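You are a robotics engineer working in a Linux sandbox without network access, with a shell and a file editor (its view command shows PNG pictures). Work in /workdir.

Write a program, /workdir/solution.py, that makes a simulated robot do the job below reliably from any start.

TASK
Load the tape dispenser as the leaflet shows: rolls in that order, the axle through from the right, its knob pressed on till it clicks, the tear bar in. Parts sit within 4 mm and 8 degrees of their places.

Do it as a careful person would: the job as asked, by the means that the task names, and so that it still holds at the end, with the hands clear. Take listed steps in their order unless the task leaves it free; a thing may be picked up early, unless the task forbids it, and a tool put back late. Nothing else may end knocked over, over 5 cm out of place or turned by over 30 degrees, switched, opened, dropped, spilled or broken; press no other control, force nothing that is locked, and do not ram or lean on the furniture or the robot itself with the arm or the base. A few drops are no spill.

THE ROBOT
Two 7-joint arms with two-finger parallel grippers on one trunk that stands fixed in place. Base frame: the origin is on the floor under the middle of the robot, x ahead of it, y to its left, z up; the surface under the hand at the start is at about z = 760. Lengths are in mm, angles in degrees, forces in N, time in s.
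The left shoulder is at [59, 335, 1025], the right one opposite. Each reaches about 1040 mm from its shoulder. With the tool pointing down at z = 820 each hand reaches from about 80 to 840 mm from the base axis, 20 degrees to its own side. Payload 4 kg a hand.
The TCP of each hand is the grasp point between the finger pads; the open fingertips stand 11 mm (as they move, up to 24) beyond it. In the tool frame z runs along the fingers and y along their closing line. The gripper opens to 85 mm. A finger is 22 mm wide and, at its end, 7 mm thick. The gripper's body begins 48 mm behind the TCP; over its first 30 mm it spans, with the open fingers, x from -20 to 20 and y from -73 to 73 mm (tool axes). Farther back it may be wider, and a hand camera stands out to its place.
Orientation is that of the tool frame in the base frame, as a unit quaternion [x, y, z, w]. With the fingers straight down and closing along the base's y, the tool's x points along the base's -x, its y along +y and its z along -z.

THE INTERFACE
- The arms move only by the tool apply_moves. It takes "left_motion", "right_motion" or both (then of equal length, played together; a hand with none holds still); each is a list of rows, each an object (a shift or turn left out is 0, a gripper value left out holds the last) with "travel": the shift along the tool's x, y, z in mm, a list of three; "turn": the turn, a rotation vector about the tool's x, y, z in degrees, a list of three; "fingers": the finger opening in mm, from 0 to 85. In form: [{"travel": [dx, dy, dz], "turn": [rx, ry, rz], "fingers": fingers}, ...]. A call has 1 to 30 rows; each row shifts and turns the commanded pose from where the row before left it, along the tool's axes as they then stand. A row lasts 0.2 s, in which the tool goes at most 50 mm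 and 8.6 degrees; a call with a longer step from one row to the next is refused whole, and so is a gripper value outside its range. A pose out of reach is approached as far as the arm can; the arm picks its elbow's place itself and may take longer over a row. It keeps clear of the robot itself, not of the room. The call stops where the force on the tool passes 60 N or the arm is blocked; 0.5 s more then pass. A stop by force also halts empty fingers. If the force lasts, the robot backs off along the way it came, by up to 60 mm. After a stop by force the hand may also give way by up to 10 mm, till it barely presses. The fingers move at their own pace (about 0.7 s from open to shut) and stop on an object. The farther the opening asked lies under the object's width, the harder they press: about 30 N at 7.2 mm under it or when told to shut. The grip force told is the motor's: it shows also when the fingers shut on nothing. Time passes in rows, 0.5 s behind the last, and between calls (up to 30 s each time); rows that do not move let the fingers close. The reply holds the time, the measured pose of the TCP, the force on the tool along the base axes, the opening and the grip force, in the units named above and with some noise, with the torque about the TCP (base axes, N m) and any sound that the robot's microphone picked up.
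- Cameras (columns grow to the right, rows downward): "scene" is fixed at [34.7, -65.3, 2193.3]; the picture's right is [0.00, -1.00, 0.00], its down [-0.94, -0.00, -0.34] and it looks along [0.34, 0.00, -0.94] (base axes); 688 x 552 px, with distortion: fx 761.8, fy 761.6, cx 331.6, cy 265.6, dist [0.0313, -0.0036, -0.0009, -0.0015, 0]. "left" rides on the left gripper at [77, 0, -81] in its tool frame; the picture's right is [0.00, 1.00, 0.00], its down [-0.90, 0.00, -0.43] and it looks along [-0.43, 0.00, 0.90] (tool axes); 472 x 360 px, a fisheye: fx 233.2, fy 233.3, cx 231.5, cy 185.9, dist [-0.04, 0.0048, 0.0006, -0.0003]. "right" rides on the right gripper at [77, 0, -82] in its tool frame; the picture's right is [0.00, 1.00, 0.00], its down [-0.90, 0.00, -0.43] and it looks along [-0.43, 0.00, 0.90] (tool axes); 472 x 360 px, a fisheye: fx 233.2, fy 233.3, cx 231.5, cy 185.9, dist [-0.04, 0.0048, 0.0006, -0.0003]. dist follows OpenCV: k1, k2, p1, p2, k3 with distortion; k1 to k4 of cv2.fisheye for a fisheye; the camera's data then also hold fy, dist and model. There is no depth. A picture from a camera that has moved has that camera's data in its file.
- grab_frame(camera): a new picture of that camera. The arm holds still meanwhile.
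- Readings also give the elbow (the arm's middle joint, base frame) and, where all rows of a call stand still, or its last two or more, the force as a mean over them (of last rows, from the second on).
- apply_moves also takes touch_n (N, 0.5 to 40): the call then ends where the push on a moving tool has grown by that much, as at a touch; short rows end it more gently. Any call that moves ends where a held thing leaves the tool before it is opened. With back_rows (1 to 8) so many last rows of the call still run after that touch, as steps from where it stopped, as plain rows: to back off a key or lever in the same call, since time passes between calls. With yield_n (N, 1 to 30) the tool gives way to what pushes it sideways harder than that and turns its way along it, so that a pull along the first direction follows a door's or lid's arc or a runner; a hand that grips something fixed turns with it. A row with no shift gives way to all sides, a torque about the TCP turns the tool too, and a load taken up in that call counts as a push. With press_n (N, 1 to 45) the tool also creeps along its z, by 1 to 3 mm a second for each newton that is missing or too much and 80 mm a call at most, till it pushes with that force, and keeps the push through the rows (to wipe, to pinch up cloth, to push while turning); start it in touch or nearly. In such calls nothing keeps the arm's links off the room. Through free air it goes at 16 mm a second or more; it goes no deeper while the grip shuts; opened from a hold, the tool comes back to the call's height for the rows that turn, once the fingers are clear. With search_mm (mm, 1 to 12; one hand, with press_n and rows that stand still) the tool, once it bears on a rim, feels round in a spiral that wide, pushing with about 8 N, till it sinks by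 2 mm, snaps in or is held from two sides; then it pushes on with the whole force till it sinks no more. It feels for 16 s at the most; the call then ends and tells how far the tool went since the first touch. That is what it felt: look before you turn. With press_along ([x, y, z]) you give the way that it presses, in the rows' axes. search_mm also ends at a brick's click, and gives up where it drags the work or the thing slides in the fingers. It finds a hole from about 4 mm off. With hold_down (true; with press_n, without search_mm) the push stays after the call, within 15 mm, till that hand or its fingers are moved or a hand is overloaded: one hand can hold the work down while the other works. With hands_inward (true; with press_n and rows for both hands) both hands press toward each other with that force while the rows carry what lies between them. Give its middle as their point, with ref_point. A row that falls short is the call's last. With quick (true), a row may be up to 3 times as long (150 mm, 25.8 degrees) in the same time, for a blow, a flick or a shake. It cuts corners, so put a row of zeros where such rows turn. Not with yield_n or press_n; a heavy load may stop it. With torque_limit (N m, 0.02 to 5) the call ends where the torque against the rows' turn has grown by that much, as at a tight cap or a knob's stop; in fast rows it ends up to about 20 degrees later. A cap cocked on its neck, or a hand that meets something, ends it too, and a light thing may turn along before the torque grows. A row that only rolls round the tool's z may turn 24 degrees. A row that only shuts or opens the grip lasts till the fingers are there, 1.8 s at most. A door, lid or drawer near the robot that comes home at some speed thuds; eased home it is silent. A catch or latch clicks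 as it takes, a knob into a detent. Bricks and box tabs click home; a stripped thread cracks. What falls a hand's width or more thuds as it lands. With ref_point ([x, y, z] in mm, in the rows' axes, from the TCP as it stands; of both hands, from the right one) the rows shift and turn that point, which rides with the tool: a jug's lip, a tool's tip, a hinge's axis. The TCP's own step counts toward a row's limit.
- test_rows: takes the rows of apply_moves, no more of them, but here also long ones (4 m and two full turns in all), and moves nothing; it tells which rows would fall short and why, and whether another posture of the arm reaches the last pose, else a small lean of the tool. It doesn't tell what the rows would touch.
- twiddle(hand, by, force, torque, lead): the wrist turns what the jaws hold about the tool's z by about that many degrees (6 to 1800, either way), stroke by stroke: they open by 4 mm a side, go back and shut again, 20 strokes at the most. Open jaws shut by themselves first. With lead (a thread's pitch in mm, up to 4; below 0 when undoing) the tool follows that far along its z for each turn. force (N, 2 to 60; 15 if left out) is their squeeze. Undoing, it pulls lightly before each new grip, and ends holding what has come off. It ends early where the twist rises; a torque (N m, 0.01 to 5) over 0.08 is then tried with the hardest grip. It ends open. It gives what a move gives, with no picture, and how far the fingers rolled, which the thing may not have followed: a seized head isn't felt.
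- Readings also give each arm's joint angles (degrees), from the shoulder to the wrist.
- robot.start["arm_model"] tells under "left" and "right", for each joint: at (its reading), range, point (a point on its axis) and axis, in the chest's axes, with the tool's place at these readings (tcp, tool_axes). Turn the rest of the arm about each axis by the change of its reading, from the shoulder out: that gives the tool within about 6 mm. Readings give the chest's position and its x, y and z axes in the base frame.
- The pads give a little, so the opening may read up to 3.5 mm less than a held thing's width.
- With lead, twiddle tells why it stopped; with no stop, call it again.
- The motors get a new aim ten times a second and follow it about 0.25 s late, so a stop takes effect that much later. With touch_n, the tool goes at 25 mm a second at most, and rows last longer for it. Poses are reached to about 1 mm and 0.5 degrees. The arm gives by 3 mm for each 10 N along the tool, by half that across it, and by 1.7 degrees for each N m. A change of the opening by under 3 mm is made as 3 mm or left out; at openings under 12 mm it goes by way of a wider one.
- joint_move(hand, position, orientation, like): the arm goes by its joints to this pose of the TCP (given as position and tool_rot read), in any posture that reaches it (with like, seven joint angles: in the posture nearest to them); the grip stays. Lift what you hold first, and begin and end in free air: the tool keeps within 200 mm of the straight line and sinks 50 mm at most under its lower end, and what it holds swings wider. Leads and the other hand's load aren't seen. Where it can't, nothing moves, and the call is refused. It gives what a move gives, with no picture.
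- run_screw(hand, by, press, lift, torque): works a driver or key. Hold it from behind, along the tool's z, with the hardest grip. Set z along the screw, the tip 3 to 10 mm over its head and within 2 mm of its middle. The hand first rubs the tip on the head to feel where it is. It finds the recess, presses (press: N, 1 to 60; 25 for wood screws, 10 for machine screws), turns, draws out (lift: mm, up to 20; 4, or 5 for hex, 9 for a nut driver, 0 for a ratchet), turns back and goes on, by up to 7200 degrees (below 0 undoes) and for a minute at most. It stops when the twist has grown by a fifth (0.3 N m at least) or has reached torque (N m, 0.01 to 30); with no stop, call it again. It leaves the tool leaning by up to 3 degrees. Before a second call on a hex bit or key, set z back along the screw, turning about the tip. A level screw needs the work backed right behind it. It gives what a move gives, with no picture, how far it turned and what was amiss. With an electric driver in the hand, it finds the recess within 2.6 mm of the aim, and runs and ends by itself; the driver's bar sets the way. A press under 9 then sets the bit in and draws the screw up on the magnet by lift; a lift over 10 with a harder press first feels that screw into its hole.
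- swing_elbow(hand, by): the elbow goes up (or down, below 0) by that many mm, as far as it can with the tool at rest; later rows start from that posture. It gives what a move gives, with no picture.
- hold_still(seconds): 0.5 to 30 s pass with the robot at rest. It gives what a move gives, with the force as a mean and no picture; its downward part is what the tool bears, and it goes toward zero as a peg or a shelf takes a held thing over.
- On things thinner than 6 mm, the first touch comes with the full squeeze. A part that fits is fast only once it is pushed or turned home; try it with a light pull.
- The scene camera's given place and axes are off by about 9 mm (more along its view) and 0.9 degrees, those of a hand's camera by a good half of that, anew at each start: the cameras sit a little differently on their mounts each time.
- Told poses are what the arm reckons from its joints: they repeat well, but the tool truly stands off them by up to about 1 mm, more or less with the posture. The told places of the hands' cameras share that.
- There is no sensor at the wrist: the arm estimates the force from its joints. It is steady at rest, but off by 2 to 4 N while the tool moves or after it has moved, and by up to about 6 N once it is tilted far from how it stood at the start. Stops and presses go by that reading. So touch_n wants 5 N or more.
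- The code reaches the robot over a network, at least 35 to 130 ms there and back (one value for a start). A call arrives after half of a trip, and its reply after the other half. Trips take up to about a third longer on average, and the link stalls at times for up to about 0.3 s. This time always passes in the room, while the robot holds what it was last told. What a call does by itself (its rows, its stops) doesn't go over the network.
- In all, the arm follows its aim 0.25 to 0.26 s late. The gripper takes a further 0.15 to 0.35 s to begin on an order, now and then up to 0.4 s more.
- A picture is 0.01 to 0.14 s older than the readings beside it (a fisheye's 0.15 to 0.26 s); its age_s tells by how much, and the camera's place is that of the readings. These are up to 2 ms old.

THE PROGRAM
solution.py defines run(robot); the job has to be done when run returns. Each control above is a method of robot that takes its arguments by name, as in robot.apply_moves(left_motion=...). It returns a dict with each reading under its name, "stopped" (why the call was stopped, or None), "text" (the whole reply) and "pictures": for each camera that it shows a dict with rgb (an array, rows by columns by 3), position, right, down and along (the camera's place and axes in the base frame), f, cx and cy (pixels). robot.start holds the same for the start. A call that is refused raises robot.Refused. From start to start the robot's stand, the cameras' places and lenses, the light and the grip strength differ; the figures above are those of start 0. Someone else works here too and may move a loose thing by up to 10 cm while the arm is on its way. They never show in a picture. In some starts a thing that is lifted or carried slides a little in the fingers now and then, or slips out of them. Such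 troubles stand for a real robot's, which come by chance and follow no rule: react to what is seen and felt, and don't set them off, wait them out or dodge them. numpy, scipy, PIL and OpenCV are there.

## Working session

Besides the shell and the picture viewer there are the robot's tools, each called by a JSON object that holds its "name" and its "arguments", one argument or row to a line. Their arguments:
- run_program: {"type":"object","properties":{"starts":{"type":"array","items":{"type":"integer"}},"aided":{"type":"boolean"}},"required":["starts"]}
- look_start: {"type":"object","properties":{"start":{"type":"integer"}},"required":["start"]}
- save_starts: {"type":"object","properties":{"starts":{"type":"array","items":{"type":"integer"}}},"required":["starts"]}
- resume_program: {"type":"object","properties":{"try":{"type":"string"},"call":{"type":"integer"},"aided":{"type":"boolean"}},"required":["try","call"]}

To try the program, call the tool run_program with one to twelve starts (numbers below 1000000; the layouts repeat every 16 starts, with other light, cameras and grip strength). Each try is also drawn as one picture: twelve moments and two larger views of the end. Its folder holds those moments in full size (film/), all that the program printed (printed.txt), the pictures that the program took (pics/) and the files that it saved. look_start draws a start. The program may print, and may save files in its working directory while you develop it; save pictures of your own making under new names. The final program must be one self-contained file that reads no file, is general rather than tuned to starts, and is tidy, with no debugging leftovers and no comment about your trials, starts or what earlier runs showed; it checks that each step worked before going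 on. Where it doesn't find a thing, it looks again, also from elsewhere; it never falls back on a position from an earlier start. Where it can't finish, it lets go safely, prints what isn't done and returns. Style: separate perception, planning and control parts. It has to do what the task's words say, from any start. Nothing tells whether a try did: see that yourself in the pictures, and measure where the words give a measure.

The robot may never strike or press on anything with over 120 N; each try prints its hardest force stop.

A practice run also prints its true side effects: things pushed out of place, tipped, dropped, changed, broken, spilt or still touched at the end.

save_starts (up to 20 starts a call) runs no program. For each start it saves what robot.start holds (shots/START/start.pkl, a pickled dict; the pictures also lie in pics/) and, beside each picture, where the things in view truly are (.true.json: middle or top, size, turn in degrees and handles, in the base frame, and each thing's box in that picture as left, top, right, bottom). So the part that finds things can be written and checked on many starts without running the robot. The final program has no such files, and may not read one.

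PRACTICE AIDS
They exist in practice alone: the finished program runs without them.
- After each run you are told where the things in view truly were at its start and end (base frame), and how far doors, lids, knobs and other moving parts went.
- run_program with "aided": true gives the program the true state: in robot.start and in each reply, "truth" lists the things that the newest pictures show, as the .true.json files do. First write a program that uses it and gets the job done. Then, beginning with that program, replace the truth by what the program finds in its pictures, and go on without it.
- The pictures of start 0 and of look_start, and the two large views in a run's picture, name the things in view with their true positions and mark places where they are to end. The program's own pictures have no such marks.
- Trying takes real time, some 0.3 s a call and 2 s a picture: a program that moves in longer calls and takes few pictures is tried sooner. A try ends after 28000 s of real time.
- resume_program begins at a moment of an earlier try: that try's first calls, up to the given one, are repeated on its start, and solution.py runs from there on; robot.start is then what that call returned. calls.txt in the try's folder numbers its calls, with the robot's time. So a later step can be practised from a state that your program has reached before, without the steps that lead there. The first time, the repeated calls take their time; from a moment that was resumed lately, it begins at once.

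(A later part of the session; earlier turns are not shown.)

{"name": "run_program", "arguments": {
  "starts": [28,29,30,31,32,33,34,35,36,37,38,39]
}}

```text
start 28: the program ran to its end; ended at 319 s after 178 calls; force stops 0; side effects: none; picture: runs/019_start28/film.png
truly, at the start (base frame, mm): teal tape roll middle [623.0, 94.0, 794.0], turned 0.0 degrees; yellow tape roll middle [513.0, -2.0, 794.0], turned 0.0 degrees; purple tape roll middle [513.0, 46.0, 794.0], turned 0.0 degrees; red tape roll middle [514.0, 142.0, 794.0], turned 0.0 degrees; green tape roll middle [623.0, 46.0, 794.0], turned 0.0 degrees; orange tape roll middle [513.0, 94.0, 794.0], turned 0.0 degrees; blue tape roll middle [624.0, 142.0, 794.0], turned 0.0 degrees; wooden axle middle [513.0, -441.0, 796.0], turned 0.0 degrees; tear bar middle [500.0, -200.0, 783.0], turned -90.0 degrees; red axle knob middle [514.0, -60.0, 785.0], turned 180.0 degrees; black tape roll middle [514.0, 190.0, 794.0], turned 0.0 degrees; pink tape roll middle [624.0, 190.0, 794.0], turned 0.0 degrees; tape stand middle [607.0, -160.0, 799.0], turned -90.0 degrees; tape project board middle [575.0, -180.0, 776.0], turned -90.0 degrees; tape dispenser leaflet middle [782.0, 200.0, 893.0], turned -90.0 degrees
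truly, at the end (base frame, mm): teal tape roll middle [619.0, -97.0, 808.0], turned -180.0 degrees; yellow tape roll middle [620.0, -119.0, 808.0], turned 0.0 degrees; purple tape roll middle [622.0, -138.0, 808.0], turned 179.0 degrees; red tape roll middle [618.0, -159.0, 807.0], turned 0.0 degrees; green tape roll middle [618.0, -181.0, 807.0], turned 0.0 degrees; orange tape roll middle [620.0, -202.0, 808.0], turned -1.0 degrees; blue tape roll middle [622.0, -222.0, 808.0], turned 180.0 degrees; wooden axle middle [620.0, -166.0, 807.0], turned 0.0 degrees; tear bar middle [575.0, -159.0, 811.0], turned -90.0 degrees; red axle knob middle [621.0, -52.0, 807.0], turned 180.0 degrees; black tape roll middle [514.0, 190.0, 794.0], turned 0.0 degrees; tape project board middle [575.0, -180.0, 776.0], turned -90.0 degrees
The dispenser is loaded.

start 29: the program ran to its end; ended at 397 s after 198 calls; force stops 0; side effects: none; picture: runs/019_start29/film.png
truly, at the start (base frame, mm): teal tape roll middle [724.0, 194.0, 794.0], turned 0.0 degrees; yellow tape roll middle [613.0, 98.0, 794.0], turned 0.0 degrees; purple tape roll middle [614.0, 146.0, 794.0], turned 0.0 degrees; red tape roll middle [614.0, 242.0, 794.0], turned 0.0 degrees; green tape roll middle [724.0, 146.0, 794.0], turned 0.0 degrees; orange tape roll middle [614.0, 194.0, 794.0], turned 0.0 degrees; blue tape roll middle [724.0, 242.0, 794.0], turned 0.0 degrees; wooden axle middle [613.0, -341.0, 796.0], turned 0.0 degrees; tear bar middle [600.0, -100.0, 783.0], turned -90.0 degrees; red axle knob middle [614.0, 40.0, 785.0], turned 180.0 degrees; black tape roll middle [614.0, 290.0, 794.0], turned 0.0 degrees; pink tape roll middle [724.0, 290.0, 794.0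], turned 0.0 degrees; tape project board middle [675.0, -80.0, 776.0], turned -90.0 degrees; tape stand middle [707.0, -60.0, 799.0], turned -90.0 degrees; tape dispenser leaflet middle [882.0, 300.0, 893.0], turned -90.0 degrees
truly, at the end (base frame, mm): teal tape roll middle [724.0, 194.0, 794.0], turned 0.0 degrees; yellow tape roll middle [613.0, 98.0, 794.0], turned 0.0 degrees; purple tape roll middle [614.0, 146.0, 794.0], turned 0.0 degrees; red tape roll middle [614.0, 242.0, 794.0], turned 0.0 degrees; green tape roll middle [724.0, 146.0, 794.0], turned 0.0 degrees; orange tape roll middle [614.0, 194.0, 794.0], turned 0.0 degrees; blue tape roll middle [724.0, 242.0, 794.0], turned 0.0 degrees; wooden axle middle [613.0, -341.0, 796.0], turned 0.0 degrees; tear bar middle [600.0, -100.0, 783.0], turned -90.0 degrees; red axle knob middle [614.0, 40.0, 785.0], turned 180.0 degrees; black tape roll middle [614.0, 290.0, 794.0], turned 0.0 degrees
truly, parts that move: quilt page of the glue book turns from 0 (shut) to 180 (open) degrees: -0 at the start, -0 to -0 on the way, -0 at the end
reading the order of the rolls: too few rolls are found
reading the order of the rolls: too few rolls are found
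reading the order of the rolls: too few rolls are found
reading the order of the rolls: the leaflet's rolls are not all found
reading the order of the rolls: the leaflet's rolls are not all found
reading the order of the rolls: too few rolls are found
reading the order of the rolls: the leaflet's rolls are not all found
reading the order of the rolls: too few rolls are found
reading the order of the rolls: too few rolls are found
reading the order of the rolls: too few rolls are found
Not done: reading the order of the rolls, roll 1, roll 2, roll 3, roll 4, roll 5, roll 6, roll 7, the check of the rolls, the axle, the knob, the tear bar, the final check

start 30: the program ran to its end; ended at 1694 s after 579 calls; force stops 0; side effects: none; picture: runs/019_start30/film.png
truly, at the start (base frame, mm): teal tape roll middle [723.0, 94.0, 794.0], turned 0.0 degrees; yellow tape roll middle [613.0, -2.0, 794.0], turned 0.0 degrees; purple tape roll middle [613.0, 46.0, 794.0], turned 0.0 degrees; red tape roll middle [614.0, 142.0, 794.0], turned 0.0 degrees; green tape roll middle [723.0, 46.0, 794.0], turned 0.0 degrees; orange tape roll middle [613.0, 94.0, 794.0], turned 0.0 degrees; blue tape roll middle [724.0, 142.0, 794.0], turned 0.0 degrees; wooden axle middle [613.0, -441.0, 796.0], turned 0.0 degrees; tear bar middle [600.0, -200.0, 783.0], turned -90.0 degrees; red axle knob middle [614.0, -60.0, 785.0], turned 180.0 degrees; black tape roll middle [614.0, 190.0, 794.0], turned 0.0 degrees; pink tape roll middle [724.0, 190.0, 794.0], turned 0.0 degrees; tape dispenser leaflet middle [882.0, 200.0, 893.0], turned -90.0 degrees; tape project board middle [675.0, -180.0, 776.0], turned -90.0 degrees; tape stand middle [707.0, -160.0,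 799.0], turned -90.0 degrees
truly, at the end (base frame, mm): teal tape roll middle [719.0, -97.0, 808.0], turned -1.0 degrees; yellow tape roll middle [717.0, -119.0, 807.0], turned -1.0 degrees; purple tape roll middle [720.0, -141.0, 808.0], turned -1.0 degrees; red tape roll middle [717.0, -161.0, 808.0], turned -1.0 degrees; green tape roll middle [717.0, -182.0, 808.0], turned -2.0 degrees; orange tape roll middle [719.0, -202.0, 808.0], turned -1.0 degrees; blue tape roll middle [716.0, -225.0, 808.0], turned 179.0 degrees; wooden axle middle [718.0, -168.0, 807.0], turned -1.0 degrees; tear bar middle [647.0, -195.0, 773.0], turned -90.0 degrees; red axle knob middle [720.0, -54.0, 807.0], turned 179.0 degrees
truly, parts that move: tuck flap of the marker box turns from 0 (shut) to 90 (open) degrees: 94 at the start, 94 to 94 on the way, 94 at the end
the axle: the axle is not found
the axle: stopped in row 4 (right hand): the held thing left the tool; the commanded pose is now the measured one
the knob: the knob is not where it was
the tear bar: the tear bar is not where it was
the tear bar: the tear bar is not found
the tear bar: the tear bar is not found
the tear bar: the tear bar is not found
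the tear bar: the tear bar is not found
the tear bar: the tear bar is not found
the tear bar: the tear bar is not found
the tear bar: the tear bar is not found
the tear bar: the tear bar is not found
the tear bar: the tear bar is not found
Not done: the tear bar, the final check

start 31: the program ran to its end; ended at 371 s after 202 calls; force stops 0; side effects: none; picture: runs/019_start31/film.png
truly, at the start (base frame, mm): teal tape roll middle [723.0, 94.0, 794.0], turned 0.0 degrees; yellow tape roll middle [613.0, -2.0, 794.0], turned 0.0 degrees; purple tape roll middle [613.0, 46.0, 794.0], turned 0.0 degrees; red tape roll middle [614.0, 142.0, 794.0], turned 0.0 degrees; green tape roll middle [723.0, 46.0, 794.0], turned 0.0 degrees; orange tape roll middle [613.0, 94.0, 794.0], turned 0.0 degrees; blue tape roll middle [724.0, 142.0, 794.0], turned 0.0 degrees; wooden axle middle [613.0, -441.0, 796.0], turned 0.0 degrees; tear bar middle [600.0, -200.0, 783.0], turned -90.0 degrees; red axle knob middle [614.0, -60.0, 785.0], turned 180.0 degrees; black tape roll middle [614.0, 190.0, 794.0], turned 0.0 degrees; pink tape roll middle [724.0, 190.0, 794.0], turned 0.0 degrees; tape project board middle [675.0, -180.0, 776.0], turned -90.0 degrees
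truly, at the end (base frame, mm): teal tape roll middle [722.0, -97.0, 807.0], turned 0.0 degrees; yellow tape roll middle [719.0, -118.0, 808.0], turned -1.0 degrees; purple tape roll middle [718.0, -138.0, 808.0], turned 0.0 degrees; red tape roll middle [722.0, -159.0, 807.0], turned 180.0 degrees; green tape roll middle [719.0, -180.0, 808.0], turned 180.0 degrees; orange tape roll middle [720.0, -202.0, 808.0], turned 179.0 degrees; blue tape roll middle [721.0, -222.0, 808.0], turned 179.0 degrees; wooden axle middle [720.0, -165.0, 807.0], turned 0.0 degrees; tear bar middle [675.0, -159.0, 811.0], turned -90.0 degrees; red axle knob middle [721.0, -52.0, 807.0], turned 180.0 degrees; black tape roll middle [614.0, 190.0, 794.0], turned 0.0 degrees
truly, parts that move: quilt page of the glue book turns from 0 (shut) to 180 (open) degrees: -0 at the start, -0 to -0 on the way, -0 at the end
reading the order of the rolls: the leaflet's rolls are not all found
The dispenser is loaded.

start 32: the program ran to its end; ended at 399 s after 209 calls; force stops 0; side effects: none; picture: runs/019_start32/film.png
truly, at the start (base frame, mm): teal tape roll middle [624.0, 144.0, 794.0], turned 0.0 degrees; yellow tape roll middle [513.0, 48.0, 794.0], turned 0.0 degrees; purple tape roll middle [513.0, 96.0, 794.0], turned 0.0 degrees; red tape roll middle [514.0, 192.0, 794.0], turned 0.0 degrees; green tape roll middle [623.0, 96.0, 794.0], turned 0.0 degrees; orange tape roll middle [514.0, 144.0, 794.0], turned 0.0 degrees; blue tape roll middle [624.0, 192.0, 794.0], turned 0.0 degrees; wooden axle middle [513.0, -391.0, 796.0], turned 0.0 degrees; tear bar middle [500.0, -150.0, 783.0], turned -90.0 degrees; red axle knob middle [514.0,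 -10.0, 785.0], turned 180.0 degrees; black tape roll middle [514.0, 240.0, 794.0], turned 0.0 degrees; tape stand middle [607.0, -110.0, 799.0], turned -90.0 degrees; tape project board middle [575.0, -130.0, 776.0], turned -90.0 degrees; pink tape roll middle [624.0, 240.0, 794.0], turned 0.0 degrees; tape dispenser leaflet middle [782.0, 250.0, 893.0], turned -90.0 degrees; green marker middle [775.0, -140.0, 789.0], turned -179.0 degrees
truly, at the end (base frame, mm): teal tape roll middle [619.0, -47.0, 808.0], turned 0.0 degrees; yellow tape roll middle [618.0, -69.0, 807.0], turned 0.0 degrees; purple tape roll middle [621.0, -89.0, 808.0], turned 0.0 degrees; red tape roll middle [620.0, -110.0, 808.0], turned 0.0 degrees; green tape roll middle [622.0, -131.0, 808.0], turned 0.0 degrees; orange tape roll middle [622.0, -152.0, 807.0], turned 180.0 degrees; blue tape roll middle [623.0, 225.0, 783.0], turned -80.0 degrees; wooden axle middle [513.0, -391.0, 796.0], turned 0.0 degrees; tear bar middle [500.0, -150.0, 783.0], turned -90.0 degrees; red axle knob middle [514.0, -10.0, 785.0], turned 180.0 degrees; black tape roll middle [514.0, 240.0, 794.0], turned 0.0 degrees; pink tape roll middle [626.0, 282.0, 775.0], turned -91.0 degrees
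truly, parts that move: quilt page of the glue book turns from 0 (shut) to 180 (open) degrees: -0 at the start, -0 to -0 on the way, -0 at the end
reading the order of the rolls: the leaflet's rolls are not all found
roll 7: stopped in row 6 (right hand): the held thing left the tool; the commanded pose is now the measured one
roll 7: the roll is not where it was
roll 7: the roll is not where it was
roll 7: the roll is not where it was
roll 7: the roll is not where it was
roll 7: the roll is not where it was
roll 7: the roll is not where it was
roll 7: the roll is not where it was
roll 7: the roll is not where it was
roll 7: the roll is not where it was
Not done: roll 7, the check of the rolls, the axle, the knob, the tear bar, the final check

start 33: the program ran to its end; ended at 290 s after 156 calls; force stops 0; side effects: none; picture: runs/019_start33/film.png
truly, at the start (base frame, mm): teal tape roll middle [574.0, 194.0, 794.0], turned 0.0 degrees; yellow tape roll middle [463.0, 98.0, 794.0], turned 0.0 degrees; purple tape roll middle [464.0, 146.0, 794.0], turned 0.0 degrees; red tape roll middle [464.0, 242.0, 794.0], turned 0.0 degrees; green tape roll middle [574.0, 146.0, 794.0], turned 0.0 degrees; orange tape roll middle [464.0, 194.0, 794.0], turned 0.0 degrees; blue tape roll middle [574.0, 242.0, 794.0], turned 0.0 degrees; wooden axle middle [463.0, -340.0, 796.0], turned 0.0 degrees; tear bar middle [450.0, -100.0, 783.0], turned -90.0 degrees; red axle knob middle [464.0, 40.0, 785.0], turned 180.0 degrees; black tape roll middle [464.0, 290.0, 794.0], turned 0.0 degrees; tape stand middle [557.0, -60.0, 799.0], turned -90.0 degrees; tape project board middle [525.0, -80.0, 776.0], turned -90.0 degrees; pink tape roll middle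 [574.0, 290.0, 794.0], turned 0.0 degrees; tape dispenser leaflet middle [732.0, 300.0, 893.0], turned -90.0 degrees
truly, at the end (base frame, mm): teal tape roll middle [577.0, 197.0, 794.0], turned -180.0 degrees; yellow tape roll middle [464.0, 98.0, 794.0], turned 0.0 degrees; purple tape roll middle [464.0, 146.0, 794.0], turned 0.0 degrees; green tape roll middle [574.0, 146.0, 794.0], turned -1.0 degrees; blue tape roll middle [574.0, 242.0, 794.0], turned 0.0 degrees; wooden axle middle [463.0, -340.0, 796.0], turned 0.0 degrees; tear bar middle [450.0, -100.0, 783.0], turned -90.0 degrees; red axle knob middle [464.0, 40.0, 785.0], turned 180.0 degrees; pink tape roll middle [574.0, 290.0, 794.0], turned 0.0 degrees
reading the order of the rolls: the leaflet's rolls are not all found
roll 1: the roll does not go into its slot
roll 1: the roll does not go into its slot
roll 1: the roll does not go into its slot
roll 1: the roll does not go into its slot
roll 1: the roll is not seen in the fingers
roll 1: the roll is not where it was
roll 1: the roll does not go into its slot
roll 1: the roll does not go into its slot
roll 1: the roll does not go into its slot
roll 1: the roll does not go into its slot
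Not done: roll 1, roll 2, roll 3, roll 4, roll 5, roll 6, roll 7, the check of the rolls, the axle, the knob, the tear bar, the final check

start 34: the program ran to its end; ended at 311 s after 172 calls; force stops 0; side effects: none; picture: runs/019_start34/film.png
truly, at the start (base frame, mm): teal tape roll middle [723.0, 44.0, 794.0], turned 0.0 degrees; yellow tape roll middle [613.0, -52.0, 794.0], turned 0.0 degrees; purple tape roll middle [613.0, -4.0, 794.0], turned 0.0 degrees; red tape roll middle [613.0, 92.0, 794.0], turned 0.0 degrees; green tape roll middle [723.0, -4.0, 794.0], turned 0.0 degrees; orange tape roll middle [613.0, 44.0, 794.0], turned 0.0 degrees; blue tape roll middle [723.0, 92.0, 794.0], turned 0.0 degrees; wooden axle middle [613.0, -491.0, 796.0], turned 0.0 degrees; tear bar middle [600.0, -250.0, 783.0], turned -90.0 degrees; red axle knob middle [614.0, -110.0, 785.0], turned 180.0 degrees; tape project board middle [675.0, -230.0, 776.0], turned -90.0 degrees; tape stand middle [707.0, -210.0, 799.0], turned -90.0 degrees; black tape roll middle [614.0, 140.0, 794.0], turned 0.0 degrees; pink tape roll middle [724.0, 140.0, 794.0], turned 0.0 degrees
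truly, at the end (base frame, mm): teal tape roll middle [721.0, -146.0, 808.0], turned 180.0 degrees; yellow tape roll middle [718.0, -166.0, 807.0], turned 0.0 degrees; purple tape roll middle [718.0, -187.0, 807.0], turned 0.0 degrees; red tape roll middle [718.0, -208.0, 808.0], turned 0.0 degrees; green tape roll middle [720.0, -230.0, 808.0], turned 179.0 degrees; orange tape roll middle [718.0, -250.0, 807.0], turned 0.0 degrees; blue tape roll middle [719.0, -271.0, 808.0], turned 179.0 degrees; wooden axle middle [720.0, -214.0, 807.0], turned 0.0 degrees; tear bar middle [674.0, -207.0, 811.0], turned -90.0 degrees; red axle knob middle [720.0, -101.0, 807.0], turned 180.0 degrees
The dispenser is loaded.

start 35: the program ran to its end; ended at 353 s after 194 calls; force stops 0; side effects: none; picture: runs/019_start35/film.png
truly, at the start (base frame, mm): teal tape roll middle [623.0, 94.0, 794.0], turned 0.0 degrees; yellow tape roll middle [513.0, -2.0, 794.0], turned 0.0 degrees; purple tape roll middle [513.0, 46.0, 794.0], turned 0.0 degrees; red tape roll middle [514.0, 142.0, 794.0], turned 0.0 degrees; green tape roll middle [623.0, 46.0, 794.0], turned 0.0 degrees; orange tape roll middle [513.0, 94.0, 794.0], turned 0.0 degrees; blue tape roll middle [624.0, 142.0, 794.0], turned 0.0 degrees; wooden axle middle [513.0, -441.0, 796.0], turned 0.0 degrees; tear bar middle [500.0, -200.0, 783.0], turned -90.0 degrees; red axle knob middle [514.0, -60.0, 785.0], turned 180.0 degrees; black tape roll middle [514.0, 190.0, 794.0], turned 0.0 degrees; tape stand middle [607.0, -160.0, 799.0], turned -90.0 degrees; tape project board middle [575.0, -180.0, 776.0], turned -90.0 degrees; pink tape roll middle [624.0, 190.0, 794.0], turned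 0.0 degrees; tape dispenser leaflet middle [782.0, 200.0, 893.0], turned -90.0 degrees; green marker middle [775.0, -190.0, 789.0], turned -179.0 degrees
truly, at the end (base frame, mm): teal tape roll middle [619.0, -94.0, 808.0], turned 0.0 degrees; yellow tape roll middle [618.0, -115.0, 807.0], turned 0.0 degrees; purple tape roll middle [622.0, -136.0, 808.0], turned 180.0 degrees; red tape roll middle [621.0, -157.0, 808.0], turned 180.0 degrees; green tape roll middle [619.0, -177.0, 808.0], turned 0.0 degrees; orange tape roll middle [621.0, -199.0, 808.0], turned 180.0 degrees; blue tape roll middle [621.0, -219.0, 808.0], turned 179.0 degrees; wooden axle middle [620.0, -162.0, 807.0], turned 0.0 degrees; tear bar middle [574.0, -156.0, 811.0], turned -90.0 degrees; red axle knob middle [620.0, -49.0, 807.0], turned 180.0 degrees; black tape roll middle [514.0, 190.0, 794.0], turned 0.0 degrees; tape project board middle [575.0, -180.0, 776.0], turned -90.0 degrees
the knob: the knob is not where it was
the tear bar: stopped in row 4 (right hand): the held thing left the tool; the commanded pose is now the measured one
The dispenser is loaded.

start 36: the program ran to its end; ended at 1524 s after 480 calls; force stops 0; side effects: none; picture: runs/019_start36/film.png
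truly, at the start (base frame, mm): teal tape roll middle [724.0, 194.0, 794.0], turned 0.0 degrees; yellow tape roll middle [613.0, 98.0, 794.0], turned 0.0 degrees; purple tape roll middle [614.0, 146.0, 794.0], turned 0.0 degrees; red tape roll middle [614.0, 242.0, 794.0], turned 0.0 degrees; green tape roll middle [724.0, 146.0, 794.0], turned 0.0 degrees; orange tape roll middle [614.0, 194.0, 794.0], turned 0.0 degrees; blue tape roll middle [724.0, 242.0, 794.0], turned 0.0 degrees; wooden axle middle [613.0, -341.0, 796.0], turned 0.0 degrees; tear bar middle [600.0, -100.0, 783.0], turned -90.0 degrees; red axle knob middle [614.0, 40.0, 785.0], turned 180.0 degrees; black tape roll middle [614.0, 290.0, 794.0], turned 0.0 degrees; tape project board middle [675.0, -80.0, 776.0], turned -90.0 degrees; tape stand middle [707.0, -60.0, 799.0], turned -90.0 degrees; pink tape roll middle [724.0, 290.0, 794.0], turned 0.0 degrees
truly, at the end (base frame, mm): teal tape roll middle [720.0, 3.0, 808.0], turned 1.0 degrees; yellow tape roll middle [720.0, -18.0, 808.0], turned -1.0 degrees; purple tape roll middle [721.0, -40.0, 808.0], turned -180.0 degrees; red tape roll middle [718.0, -61.0, 808.0], turned 0.0 degrees; green tape roll middle [721.0, -82.0, 808.0], turned 1.0 degrees; orange tape roll middle [721.0, -103.0, 808.0], turned 1.0 degrees; blue tape roll middle [719.0, -123.0, 808.0], turned 1.0 degrees; wooden axle middle [613.0, -341.0, 796.0], turned 0.0 degrees; tear bar middle [600.0, -100.0, 783.0], turned -90.0 degrees; red axle knob middle [614.0, 40.0, 785.0], turned 180.0 degrees; black tape roll middle [614.0, 290.0, 794.0], turned 0.0 degrees
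truly, parts that move: quilt page of the glue book turns from 0 (shut) to 180 (open) degrees: -0 at the start, -0 to -0 on the way, -0 at the end; second page of the glue book turns from 0 (shut) to 180 (open) degrees: -0 at the start, -0 to -0 on the way, -0 at the end; third page of the glue book turns from 0 (shut) to 180 (open) degrees: -0 at the start, -0 to -0 on the way, -0 at the end; tuck flap of the marker box turns from 0 (shut) to 90 (open) degrees: 94 at the start, 94 to 94 on the way, 94 at the end
roll 3: stopped in row 5 (left hand): the held thing left the tool; the commanded pose is now the measured one
the axle: the axle is not where it was
the axle: the axle is not where it was
the axle: the axle is not found
the axle: the axle is not found
the axle: the axle is not found
the axle: the axle is not where it was
the axle: the axle is not found
the axle: the axle is not found
the axle: the axle is not where it was
the axle: the fingers have missed the axle
Not done: the axle, the knob, the tear bar, the final check

start 37: the program ran to its end; ended at 306 s after 176 calls; force stops 0; side effects: none; picture: runs/019_start37/film.png
truly, at the start (base frame, mm): teal tape roll middle [723.0, 94.0, 794.0], turned 0.0 degrees; yellow tape roll middle [613.0, -2.0, 794.0], turned 0.0 degrees; purple tape roll middle [613.0, 46.0, 794.0], turned 0.0 degrees; red tape roll middle [614.0, 142.0, 794.0], turned 0.0 degrees; green tape roll middle [723.0, 46.0, 794.0], turned 0.0 degrees; orange tape roll middle [613.0, 94.0, 794.0], turned 0.0 degrees; blue tape roll middle [724.0, 142.0, 794.0], turned 0.0 degrees; wooden axle middle [613.0, -441.0, 796.0], turned 0.0 degrees; tear bar middle [600.0, -200.0, 783.0], turned -90.0 degrees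; red axle knob middle [614.0, -60.0, 785.0], turned 180.0 degrees; black tape roll middle [614.0, 190.0, 794.0], turned 0.0 degrees; pink tape roll middle [724.0, 190.0, 794.0], turned 0.0 degrees; tape project board middle [675.0, -180.0, 776.0], turned -90.0 degrees; tape stand middle [707.0, -160.0, 799.0], turned -90.0 degrees; tape dispenser leaflet middle [882.0, 200.0, 893.0], turned -90.0 degrees
truly, at the end (base frame, mm): teal tape roll middle [721.0, -97.0, 808.0], turned 0.0 degrees; yellow tape roll middle [721.0, -118.0, 808.0], turned 180.0 degrees; purple tape roll middle [722.0, -139.0, 807.0], turned 180.0 degrees; red tape roll middle [722.0, -160.0, 808.0], turned 180.0 degrees; green tape roll middle [720.0, -180.0, 808.0], turned -180.0 degrees; orange tape roll middle [722.0, -202.0, 808.0], turned 180.0 degrees; blue tape roll middle [719.0, -222.0, 808.0], turned 179.0 degrees; wooden axle middle [720.0, -166.0, 807.0], turned 0.0 degrees; tear bar middle [674.0, -158.0, 811.0], turned -90.0 degrees; red axle knob middle [721.0, -52.0, 807.0], turned 180.0 degrees; black tape roll middle [614.0, 190.0, 794.0], turned 0.0 degrees
roll 6: the roll does not go into its slot
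The dispenser is loaded.

start 38: the program ran to its end; ended at 975 s after 434 calls; force stops 0; side effects: none; picture: runs/019_start38/film.png
truly, at the start (base frame, mm): teal tape roll middle [624.0, 144.0, 794.0], turned 0.0 degrees; yellow tape roll middle [513.0, 48.0, 794.0], turned 0.0 degrees; purple tape roll middle [513.0, 96.0, 794.0], turned 0.0 degrees; red tape roll middle [514.0, 192.0, 794.0], turned 0.0 degrees; green tape roll middle [623.0, 96.0, 794.0], turned 0.0 degrees; orange tape roll middle [514.0, 144.0, 794.0], turned 0.0 degrees; blue tape roll middle [624.0, 192.0, 794.0], turned 0.0 degrees; wooden axle middle [513.0, -391.0, 796.0], turned 0.0 degrees; tear bar middle [500.0, -150.0, 783.0], turned -90.0 degrees; red axle knob middle [514.0, -10.0, 785.0], turned 180.0 degrees; black tape roll middle [514.0, 240.0, 794.0], turned 0.0 degrees; pink tape roll middle [624.0, 240.0, 794.0], turned 0.0 degrees; tape stand middle [607.0, -110.0, 799.0], turned -90.0 degrees; tape project board middle [575.0, -130.0, 776.0], turned -90.0 degrees; tape dispenser leaflet middle [782.0, 250.0, 893.0], turned -90.0 degrees; green marker middle [775.0, -140.0, 789.0], turned -179.0 degrees
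truly, at the end (base frame, mm): teal tape roll middle [617.0, -46.0, 808.0], turned -5.0 degrees; yellow tape roll middle [614.0, -67.0, 807.0], turned -5.0 degrees; purple tape roll middle [613.0, -88.0, 808.0], turned -5.0 degrees; red tape roll middle [611.0, -109.0, 808.0], turned -5.0 degrees; green tape roll middle [608.0, -129.0, 808.0], turned -5.0 degrees; orange tape roll middle [607.0, -150.0, 808.0], turned -5.0 degrees; blue tape roll middle [605.0, -171.0, 808.0], turned 175.0 degrees; wooden axle middle [611.0, -115.0, 807.0], turned 175.0 degrees; tear bar middle [566.0, -103.0, 811.0], turned -95.0 degrees; red axle knob middle [621.0, -2.0, 807.0], turned 175.0 degrees; black tape roll middle [514.0, 240.0, 794.0], turned 0.0 degrees; pink tape roll middle [624.0, 240.0, 794.0], turned 0.0 degrees
the tear bar: the tear bar does not go into its grooves
the tear bar: the stand is not where it was
the tear bar: the stand is not where it was
the tear bar: the stand is not found
the tear bar: the stand is not found
the tear bar: the stand is not found
the tear bar: the tear bar is not where it was
the tear bar: the tear bar is not found
the tear bar: the tear bar is not found
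the tear bar: the tear bar is not found
Not done: the tear bar, the final check

start 39: the program ran to its end; ended at 963 s after 355 calls; force stops 0; side effects: none; picture: runs/019_start39/film.png
truly, at the start (base frame, mm): teal tape roll middle [574.0, 194.0, 794.0], turned 0.0 degrees; yellow tape roll middle [463.0, 98.0, 794.0], turned 0.0 degrees; purple tape roll middle [464.0, 146.0, 794.0], turned 0.0 degrees; red tape roll middle [464.0, 242.0, 794.0], turned 0.0 degrees; green tape roll middle [574.0, 146.0, 794.0], turned 0.0 degrees; orange tape roll middle [464.0, 194.0, 794.0], turned 0.0 degrees; blue tape roll middle [574.0, 242.0, 794.0], turned 0.0 degrees; wooden axle middle [463.0, -340.0, 796.0], turned 0.0 degrees; tear bar middle [450.0, -100.0, 783.0], turned -90.0 degrees; red axle knob middle [464.0, 40.0, 785.0], turned 180.0 degrees; black tape roll middle [464.0, 290.0, 794.0], turned 0.0 degrees; tape stand middle [557.0, -60.0, 799.0], turned -90.0 degrees; tape project board middle [525.0, -80.0, 776.0], turned -90.0 degrees; pink tape roll middle [574.0, 290.0, 794.0], turned 0.0 degrees; tape dispenser leaflet middle [732.0, 300.0, 893.0], turned -90.0 degrees; cap of the green marker middle [726.0, -141.0, 790.0], turned -179.0 degrees
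truly, at the end (base frame, mm): teal tape roll middle [570.0, 2.0, 808.0], turned -180.0 degrees; yellow tape roll middle [568.0, -19.0, 808.0], turned 0.0 degrees; purple tape roll middle [572.0, -38.0, 808.0], turned -180.0 degrees; red tape roll middle [570.0, -59.0, 807.0], turned 180.0 degrees; green tape roll middle [571.0, -81.0, 808.0], turned -1.0 degrees; orange tape roll middle [569.0, -102.0, 808.0], turned 0.0 degrees; blue tape roll middle [570.0, -123.0, 808.0], turned 0.0 degrees; wooden axle middle [463.0, -340.0, 796.0], turned 0.0 degrees; tear bar middle [450.0, -100.0, 783.0], turned -90.0 degrees; red axle knob middle [464.0, 40.0, 785.0], turned 180.0 degrees; black tape roll middle [464.0, 290.0, 794.0], turned 0.0 degrees; pink tape roll middle [574.0, 290.0, 794.0], turned 0.0 degrees
truly, parts that move: quilt page of the glue book turns from 0 (shut) to 180 (open) degrees: -0 at the start, -0 to -0 on the way, -0 at the end; second page of the glue book turns from 0 (shut) to 180 (open) degrees: -0 at the start, -0 to -0 on the way, -0 at the end; third page of the glue book turns from 0 (shut) to 180 (open) degrees: -0 at the start, -0 to -0 on the way, -0 at the end; tuck flap of the marker box turns from 0 (shut) to 90 (open) degrees: 94 at the start, 94 to 94 on the way, 94 at the end
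roll 4: stopped in row 11 (left hand): the held thing left the tool; the commanded pose is now the measured one
the axle: the axle is not found
the axle: the axle is not found
the axle: the axle is not found
the axle: the axle is not found
the axle: the fingers have missed the axle
the axle: the fingers have missed the axle
the axle: the fingers have missed the axle
the axle: the fingers have missed the axle
the axle: the fingers have missed the axle
the axle: the fingers have missed the axle
Not done: the axle, the knob, the tear bar, the final check
```

```bash
cd /workdir; ls; ls runs | tail -20; wc -l src/*.py; cat src/a_geometry.py src/b_shapes.py
```

```text
build.sh
dev
pics
runs
shots
solution.py
src
start0
view
018_start10
018_start11
018_start12
018_start13
018_start14
018_start15
018_start8
018_start9
019_start28
019_start29
019_start30
019_start31
019_start32
019_start33
019_start34
019_start35
019_start36
019_start37
019_start38
019_start39
   69 src/a_geometry.py
  179 src/b_shapes.py
  223 src/c_perception.py
  432 src/d_finding.py
  203 src/e_planning.py
  181 src/f_control.py
  481 src/g_job.py
 1768 total
"""Load a tape dispenser: rolls in the leaflet's order, the axle, its knob and the tear bar.

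The hand cameras find every part by fitting its outline. Each part is looked at right before it
is picked, again in the fingers before it is put in, and once more after it has been let go.
Lengths are in mm, angles in degrees, forces in N; poses are 4 x 4 matrices in the base frame.
"""
import functools
import itertools
import operator
from collections import namedtuple

import cv2
import numpy as np
from scipy.optimize import linear_sum_assignment
from scipy.spatial.transform import Rotation


# ----------------------------------------------------------------------------------------------
# Geometry
# ----------------------------------------------------------------------------------------------

X, Y, Z = np.eye(3)
norm = np.linalg.norm
inverse = np.linalg.inv
first = operator.itemgetter(0)


def unit(vectors):
    return vectors / np.maximum(norm(vectors, axis=-1, keepdims=True), 1e-9)


def pose_of(position=(0, 0, 0), axes=np.eye(3)):
    pose = np.eye(4)
    pose[:3, :3], pose[:3, 3] = axes, position
    return pose


def shift(x=0.0, y=0.0, z=0.0):
    return pose_of((x, y, z))


def turn(vector):
    """The pose that turns about a rotation vector."""
    return pose_of(axes=Rotation.from_rotvec(np.radians(vector)).as_matrix())


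def twist(step):
    """The pose that shifts by the first three numbers and turns by the last three."""
    return shift(*step[:3]) @ turn(step[3:])


def step_between(start, end):
    """The twist, in the axes of start, that leads to end."""
    change = inverse(start) @ end
    return np.r_[change[:3, 3], np.degrees(Rotation.from_matrix(change[:3, :3]).as_rotvec())]


def carry(pose, points):
    return np.asarray(points, float) @ pose[:3, :3].T + pose[:3, 3]


def heading(pose):
    """How far a pose's x is turned about the vertical."""
    return np.degrees(np.arctan2(pose[1, 0], pose[0, 0]))


def upright(position, yaw=0.0):
    return shift(*position) @ turn(yaw * Z)


# ----------------------------------------------------------------------------------------------
# Shapes of the parts. In a part's own frame y runs along its length and z up.
# ----------------------------------------------------------------------------------------------

class Prism:
    """A convex polygon drawn out along one axis.

    Its tint weighs the step in log red, green and blue across its outline, from outside to
    inside, so that a clear edge of this material gives 1 or more.
    """
    SPACING = 3.0

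    def __init__(self, polygon, axis, low, high, tint):
        self.tint = tint
        along = np.eye(3)[axis]
        corners = np.insert(np.array(polygon, float), axis, 0.0, axis=1)
        following = np.roll(corners, -1, axis=0)
        sides = unit(np.cross(following - corners, along))
        sides *= np.sign(sides[0] @ (corners[0] - corners.mean(0)))
        self.faces = np.vstack([sides, -along, along])
        self.depths = np.r_[np.sum(sides * corners, axis=1), -low, high]

        count = len(corners)
        edges = [(corners[i] + level * along, following[i] + level * along, i, cap)
                 for level, cap in ((low, count), (high, count + 1)) for i in range(count)]
        self.flat = high - low < 1
        if not self.flat:
            edges += [(corners[i] + low * along, corners[i] + high * along, i, (i - 1) % count)
                      for i in range(count)]
        points, tangents, between = [], [], []
        for start, end, one, other in edges:
            pieces = max(3 if self.flat and count == 4 else 1, round(norm(end - start) / self.SPACING))
            points += [start + (end - start) * (k + 0.5) / pieces for k in range(pieces)]
            tangents += [end - start] * pieces
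            between += [(one, other)] * pieces
        self.points, self.between = np.array(points), np.array(between)
        self.tangents = unit(np.array(tangents))

    def outline(self, eye):
        """Points of the outline as seen from eye, with their tangents and outward directions."""
        facing = (self.faces @ eye > self.depths)[self.between]
        keep = facing[:, 0] != facing[:, 1]
        if self.flat:
            keep &= np.abs(unit(self.points - eye) @ self.faces[-1]) > 0.35
        points, tangents = self.points[keep], self.tangents[keep]
        outward = unit(np.cross(tangents, points - eye))
        outward *= np.sign(np.sum(outward * self.faces[self.between[keep]].sum(1), axis=1))[:, None]
        return points, tangents, outward

    def distance(self, eye, rays):
        """How far each ray from eye goes till it meets the prism; infinite if it misses."""
        slopes = rays @ self.faces.T
        slopes[np.abs(slopes) < 1e-9] = 1e-9
        crossings = (self.depths - self.faces @ eye) / slopes
        enters = np.where(slopes < 0, crossings, -np.inf).max(1)
        leaves = np.where(slopes > 0, crossings, np.inf).min(1)
        return np.where((enters < leaves) & (leaves > 0), enters, np.inf)

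    def depth(self, points):
        """How deep the deepest of the points lies in the prism; below 0 if all are outside."""
        return (self.depths - points @ self.faces.T).min(1).max()


def box(xs, ys, zs, tint):
    (x0, x1), (y0, y1) = xs, ys
    return Prism([(x0, y0), (x1, y0), (x1, y1), (x0, y1)], 2, *zs, tint)


def cylinder(diameter, ys, tint):
    angles = np.linspace(0, 2 * np.pi, 40, endpoint=False)
    return Prism(np.c_[np.cos(angles), np.sin(angles)] * diameter / 2, 1, *sorted(ys), tint)


DARK_WOOD = (1.5, -4.0, -1.5)
LIGHT_WOOD = (2.0, 3.0, 0.0)
AXLE_WOOD = (9.0, 0.0, -9.0)
PALE_WOOD = (2.0, 1.0, -1.0)
RED = (3.0, -3.0, 0.0)
METAL = (-5.0, 0.0, 6.0)
BLACK = (-1.5, -1.0, 0.0)
GREY = (2.0, 2.0, 2.0)
PRINT = (-0.5, -1.0, -1.0)
BOARD_COLOUR = np.array([0.17, 0.05, -0.22])
KNOB_COLOUR = np.array([0.05, -0.9, -0.6])
PAPER_ON_BOARD = 0.3 - BOARD_COLOUR
STAND_ON_BOARD = np.array([-0.65, -0.85, -0.9])

ROLL_DIAMETER, ROLL_BORE, ROLL_WIDTH = 45.0, 32.0, 15.0
HEAD_DIAMETER, HEAD_LENGTH, SHAFT_LENGTH, PEG_LENGTH = 28.0, 24.0, 192.0, 11.0
KNOB_DIAMETER, KNOB_LENGTH, CHAMFER = 28.0, 22.0, 2.2
BAR_THICKNESS, BAR_LENGTH, BAR_HEIGHT = 4.0, 182.5, 24.0
STAND_END, WALL_THICKNESS, WALL_TOP = 95.5, 12.0, 55.0
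SLOT_COUNT, SLOT_PITCH = 7, 20.85
SLOT_YS = ((SLOT_COUNT - 1) / 2 - np.arange(SLOT_COUNT)) * SLOT_PITCH
HOLE_X, HOLE_Z = 13.0, 36.0
GROOVE_X, GROOVE_FLOOR, GROOVE_TOP = -32.4, 28.0, 46.7
SURFACE, BOARD_SIZE, BOARD_THICKNESS, CRADLE_HEIGHT = 760.0, (210.0, 800.0), 11.5, 24.8
PRINT_SCALE, LEAFLET_SLOPE, LEAFLET_GAP = 0.6, 60.0, 8.0
PAD_WIDTH, PAD_LENGTH = 22.0, 37.5


def plate(size, z, tint):
    across, along = np.divide(size, 2)
    return box((-across, across), (-along, along), (z - 0.01, z), tint)


def stand_shape():
    """Its origin lies under its middle, on the board; the groove is on the side of -x."""
    shape = [box((-42.8, 42.8), (-STAND_END, STAND_END), (1.3, 13.1), DARK_WOOD)]
    front = [(-42.8, 13), (-42.8, 44), (-40.2, GROOVE_TOP), (-30, GROOVE_TOP), (-30, 13)]
    back = [(-30, 13), (-30, GROOVE_TOP), (-7.5, WALL_TOP), (28.5, WALL_TOP), (37.5, 46.5), (37.5, 13)]
    for low in (-STAND_END, STAND_END - WALL_THICKNESS):
        shape += [Prism(profile, 1, low, low + WALL_THICKNESS, DARK_WOOD) for profile in (front, back)]
    for y in (np.arange(SLOT_COUNT + 1) - SLOT_COUNT / 2) * SLOT_PITCH:
        shape.append(box((-2.7, 29.5), (y - 1.4, y + 1.4), (24, 24.01), LIGHT_WOOD))
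    return shape


def roll_shape(tape, core):
    half = ROLL_WIDTH / 2
    return [cylinder(ROLL_DIAMETER, (-half, half), tape),
            cylinder(ROLL_BORE, (half, half + 0.01), core),
            cylinder(ROLL_BORE, (-half, -half - 0.01), core)]


def axle_shape():
    """Its origin is the middle of its head."""
    neck = HEAD_LENGTH / 2
    end = neck + SHAFT_LENGTH
    return [cylinder(HEAD_DIAMETER, (CHAMFER - neck, neck), AXLE_WOOD),
            cylinder(HEAD_DIAMETER - 2 * CHAMFER, (-neck, 2 * CHAMFER - neck), AXLE_WOOD),
            cylinder(18, (neck, end - 1), AXLE_WOOD),
            cylinder(10, (end - 1, end + PEG_LENGTH), AXLE_WOOD)]


def knob_shape():
    """Its bore opens toward -y."""
    half = KNOB_LENGTH / 2
    return [cylinder(KNOB_DIAMETER, (-half, half - CHAMFER), RED),
            cylinder(KNOB_DIAMETER - 2 * CHAMFER, (half - 2 * CHAMFER, half), RED)]


def bar_shape():
    """Only its top: the sides mirror their surroundings."""
    return [plate((BAR_THICKNESS, BAR_LENGTH), BAR_HEIGHT / 2, METAL)]


def table_shape():
    """In the board's frame: the board and the table under it."""
    across, along = np.divide(BOARD_SIZE, 2)
    return [box((-across, across), (-along, along), (-50, 0), None),
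            box((-across - 100, across + 250), (-along - 200, along + 200), (-50, -BOARD_THICKNESS), None)]


def leaflet_shape():
    """The sheet and the room behind it. Its origin is on its foot, under its picture from above."""
    return [box((0, 270), (-85, 335), (-250, 0), None)]


def fingertip(opening):
    """How far the fingertips stand beyond the TCP."""
    return float(np.interp(opening, (0, 28, 45, 60, 85), (24.3, 24, 22, 19, 10.7)))


def gripper_shape(opening):
    """In the tool frame: both pads with their lighter flanks, and roughly what else hides the view."""
    tip, half = fingertip(opening), PAD_WIDTH / 2
    heel = tip - PAD_LENGTH
    shape = [box((-40, 40), (-45, 45), (-120, -60), None)]
    for side in (-1, 1):
        face, liner, back = side * (opening / 2 + np.array([0, 1.3, 6.2]))
        flank = [(liner, heel), (back, heel), (back, tip - 0.6), (liner, tip - 0.6)]
        shape += [box((-half, half), (face, liner), (heel, tip - 0.3), BLACK),
                  Prism(flank, 0, half + 0.2, half + 0.21, GREY),
                  box((-8, 8), (liner, back + side * 8), (heel - 8, tip - 5), None),
                  box((-20, 19), (face + side * 2, back + side * 42), (-80, heel - 6), None)]
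    return shape
```

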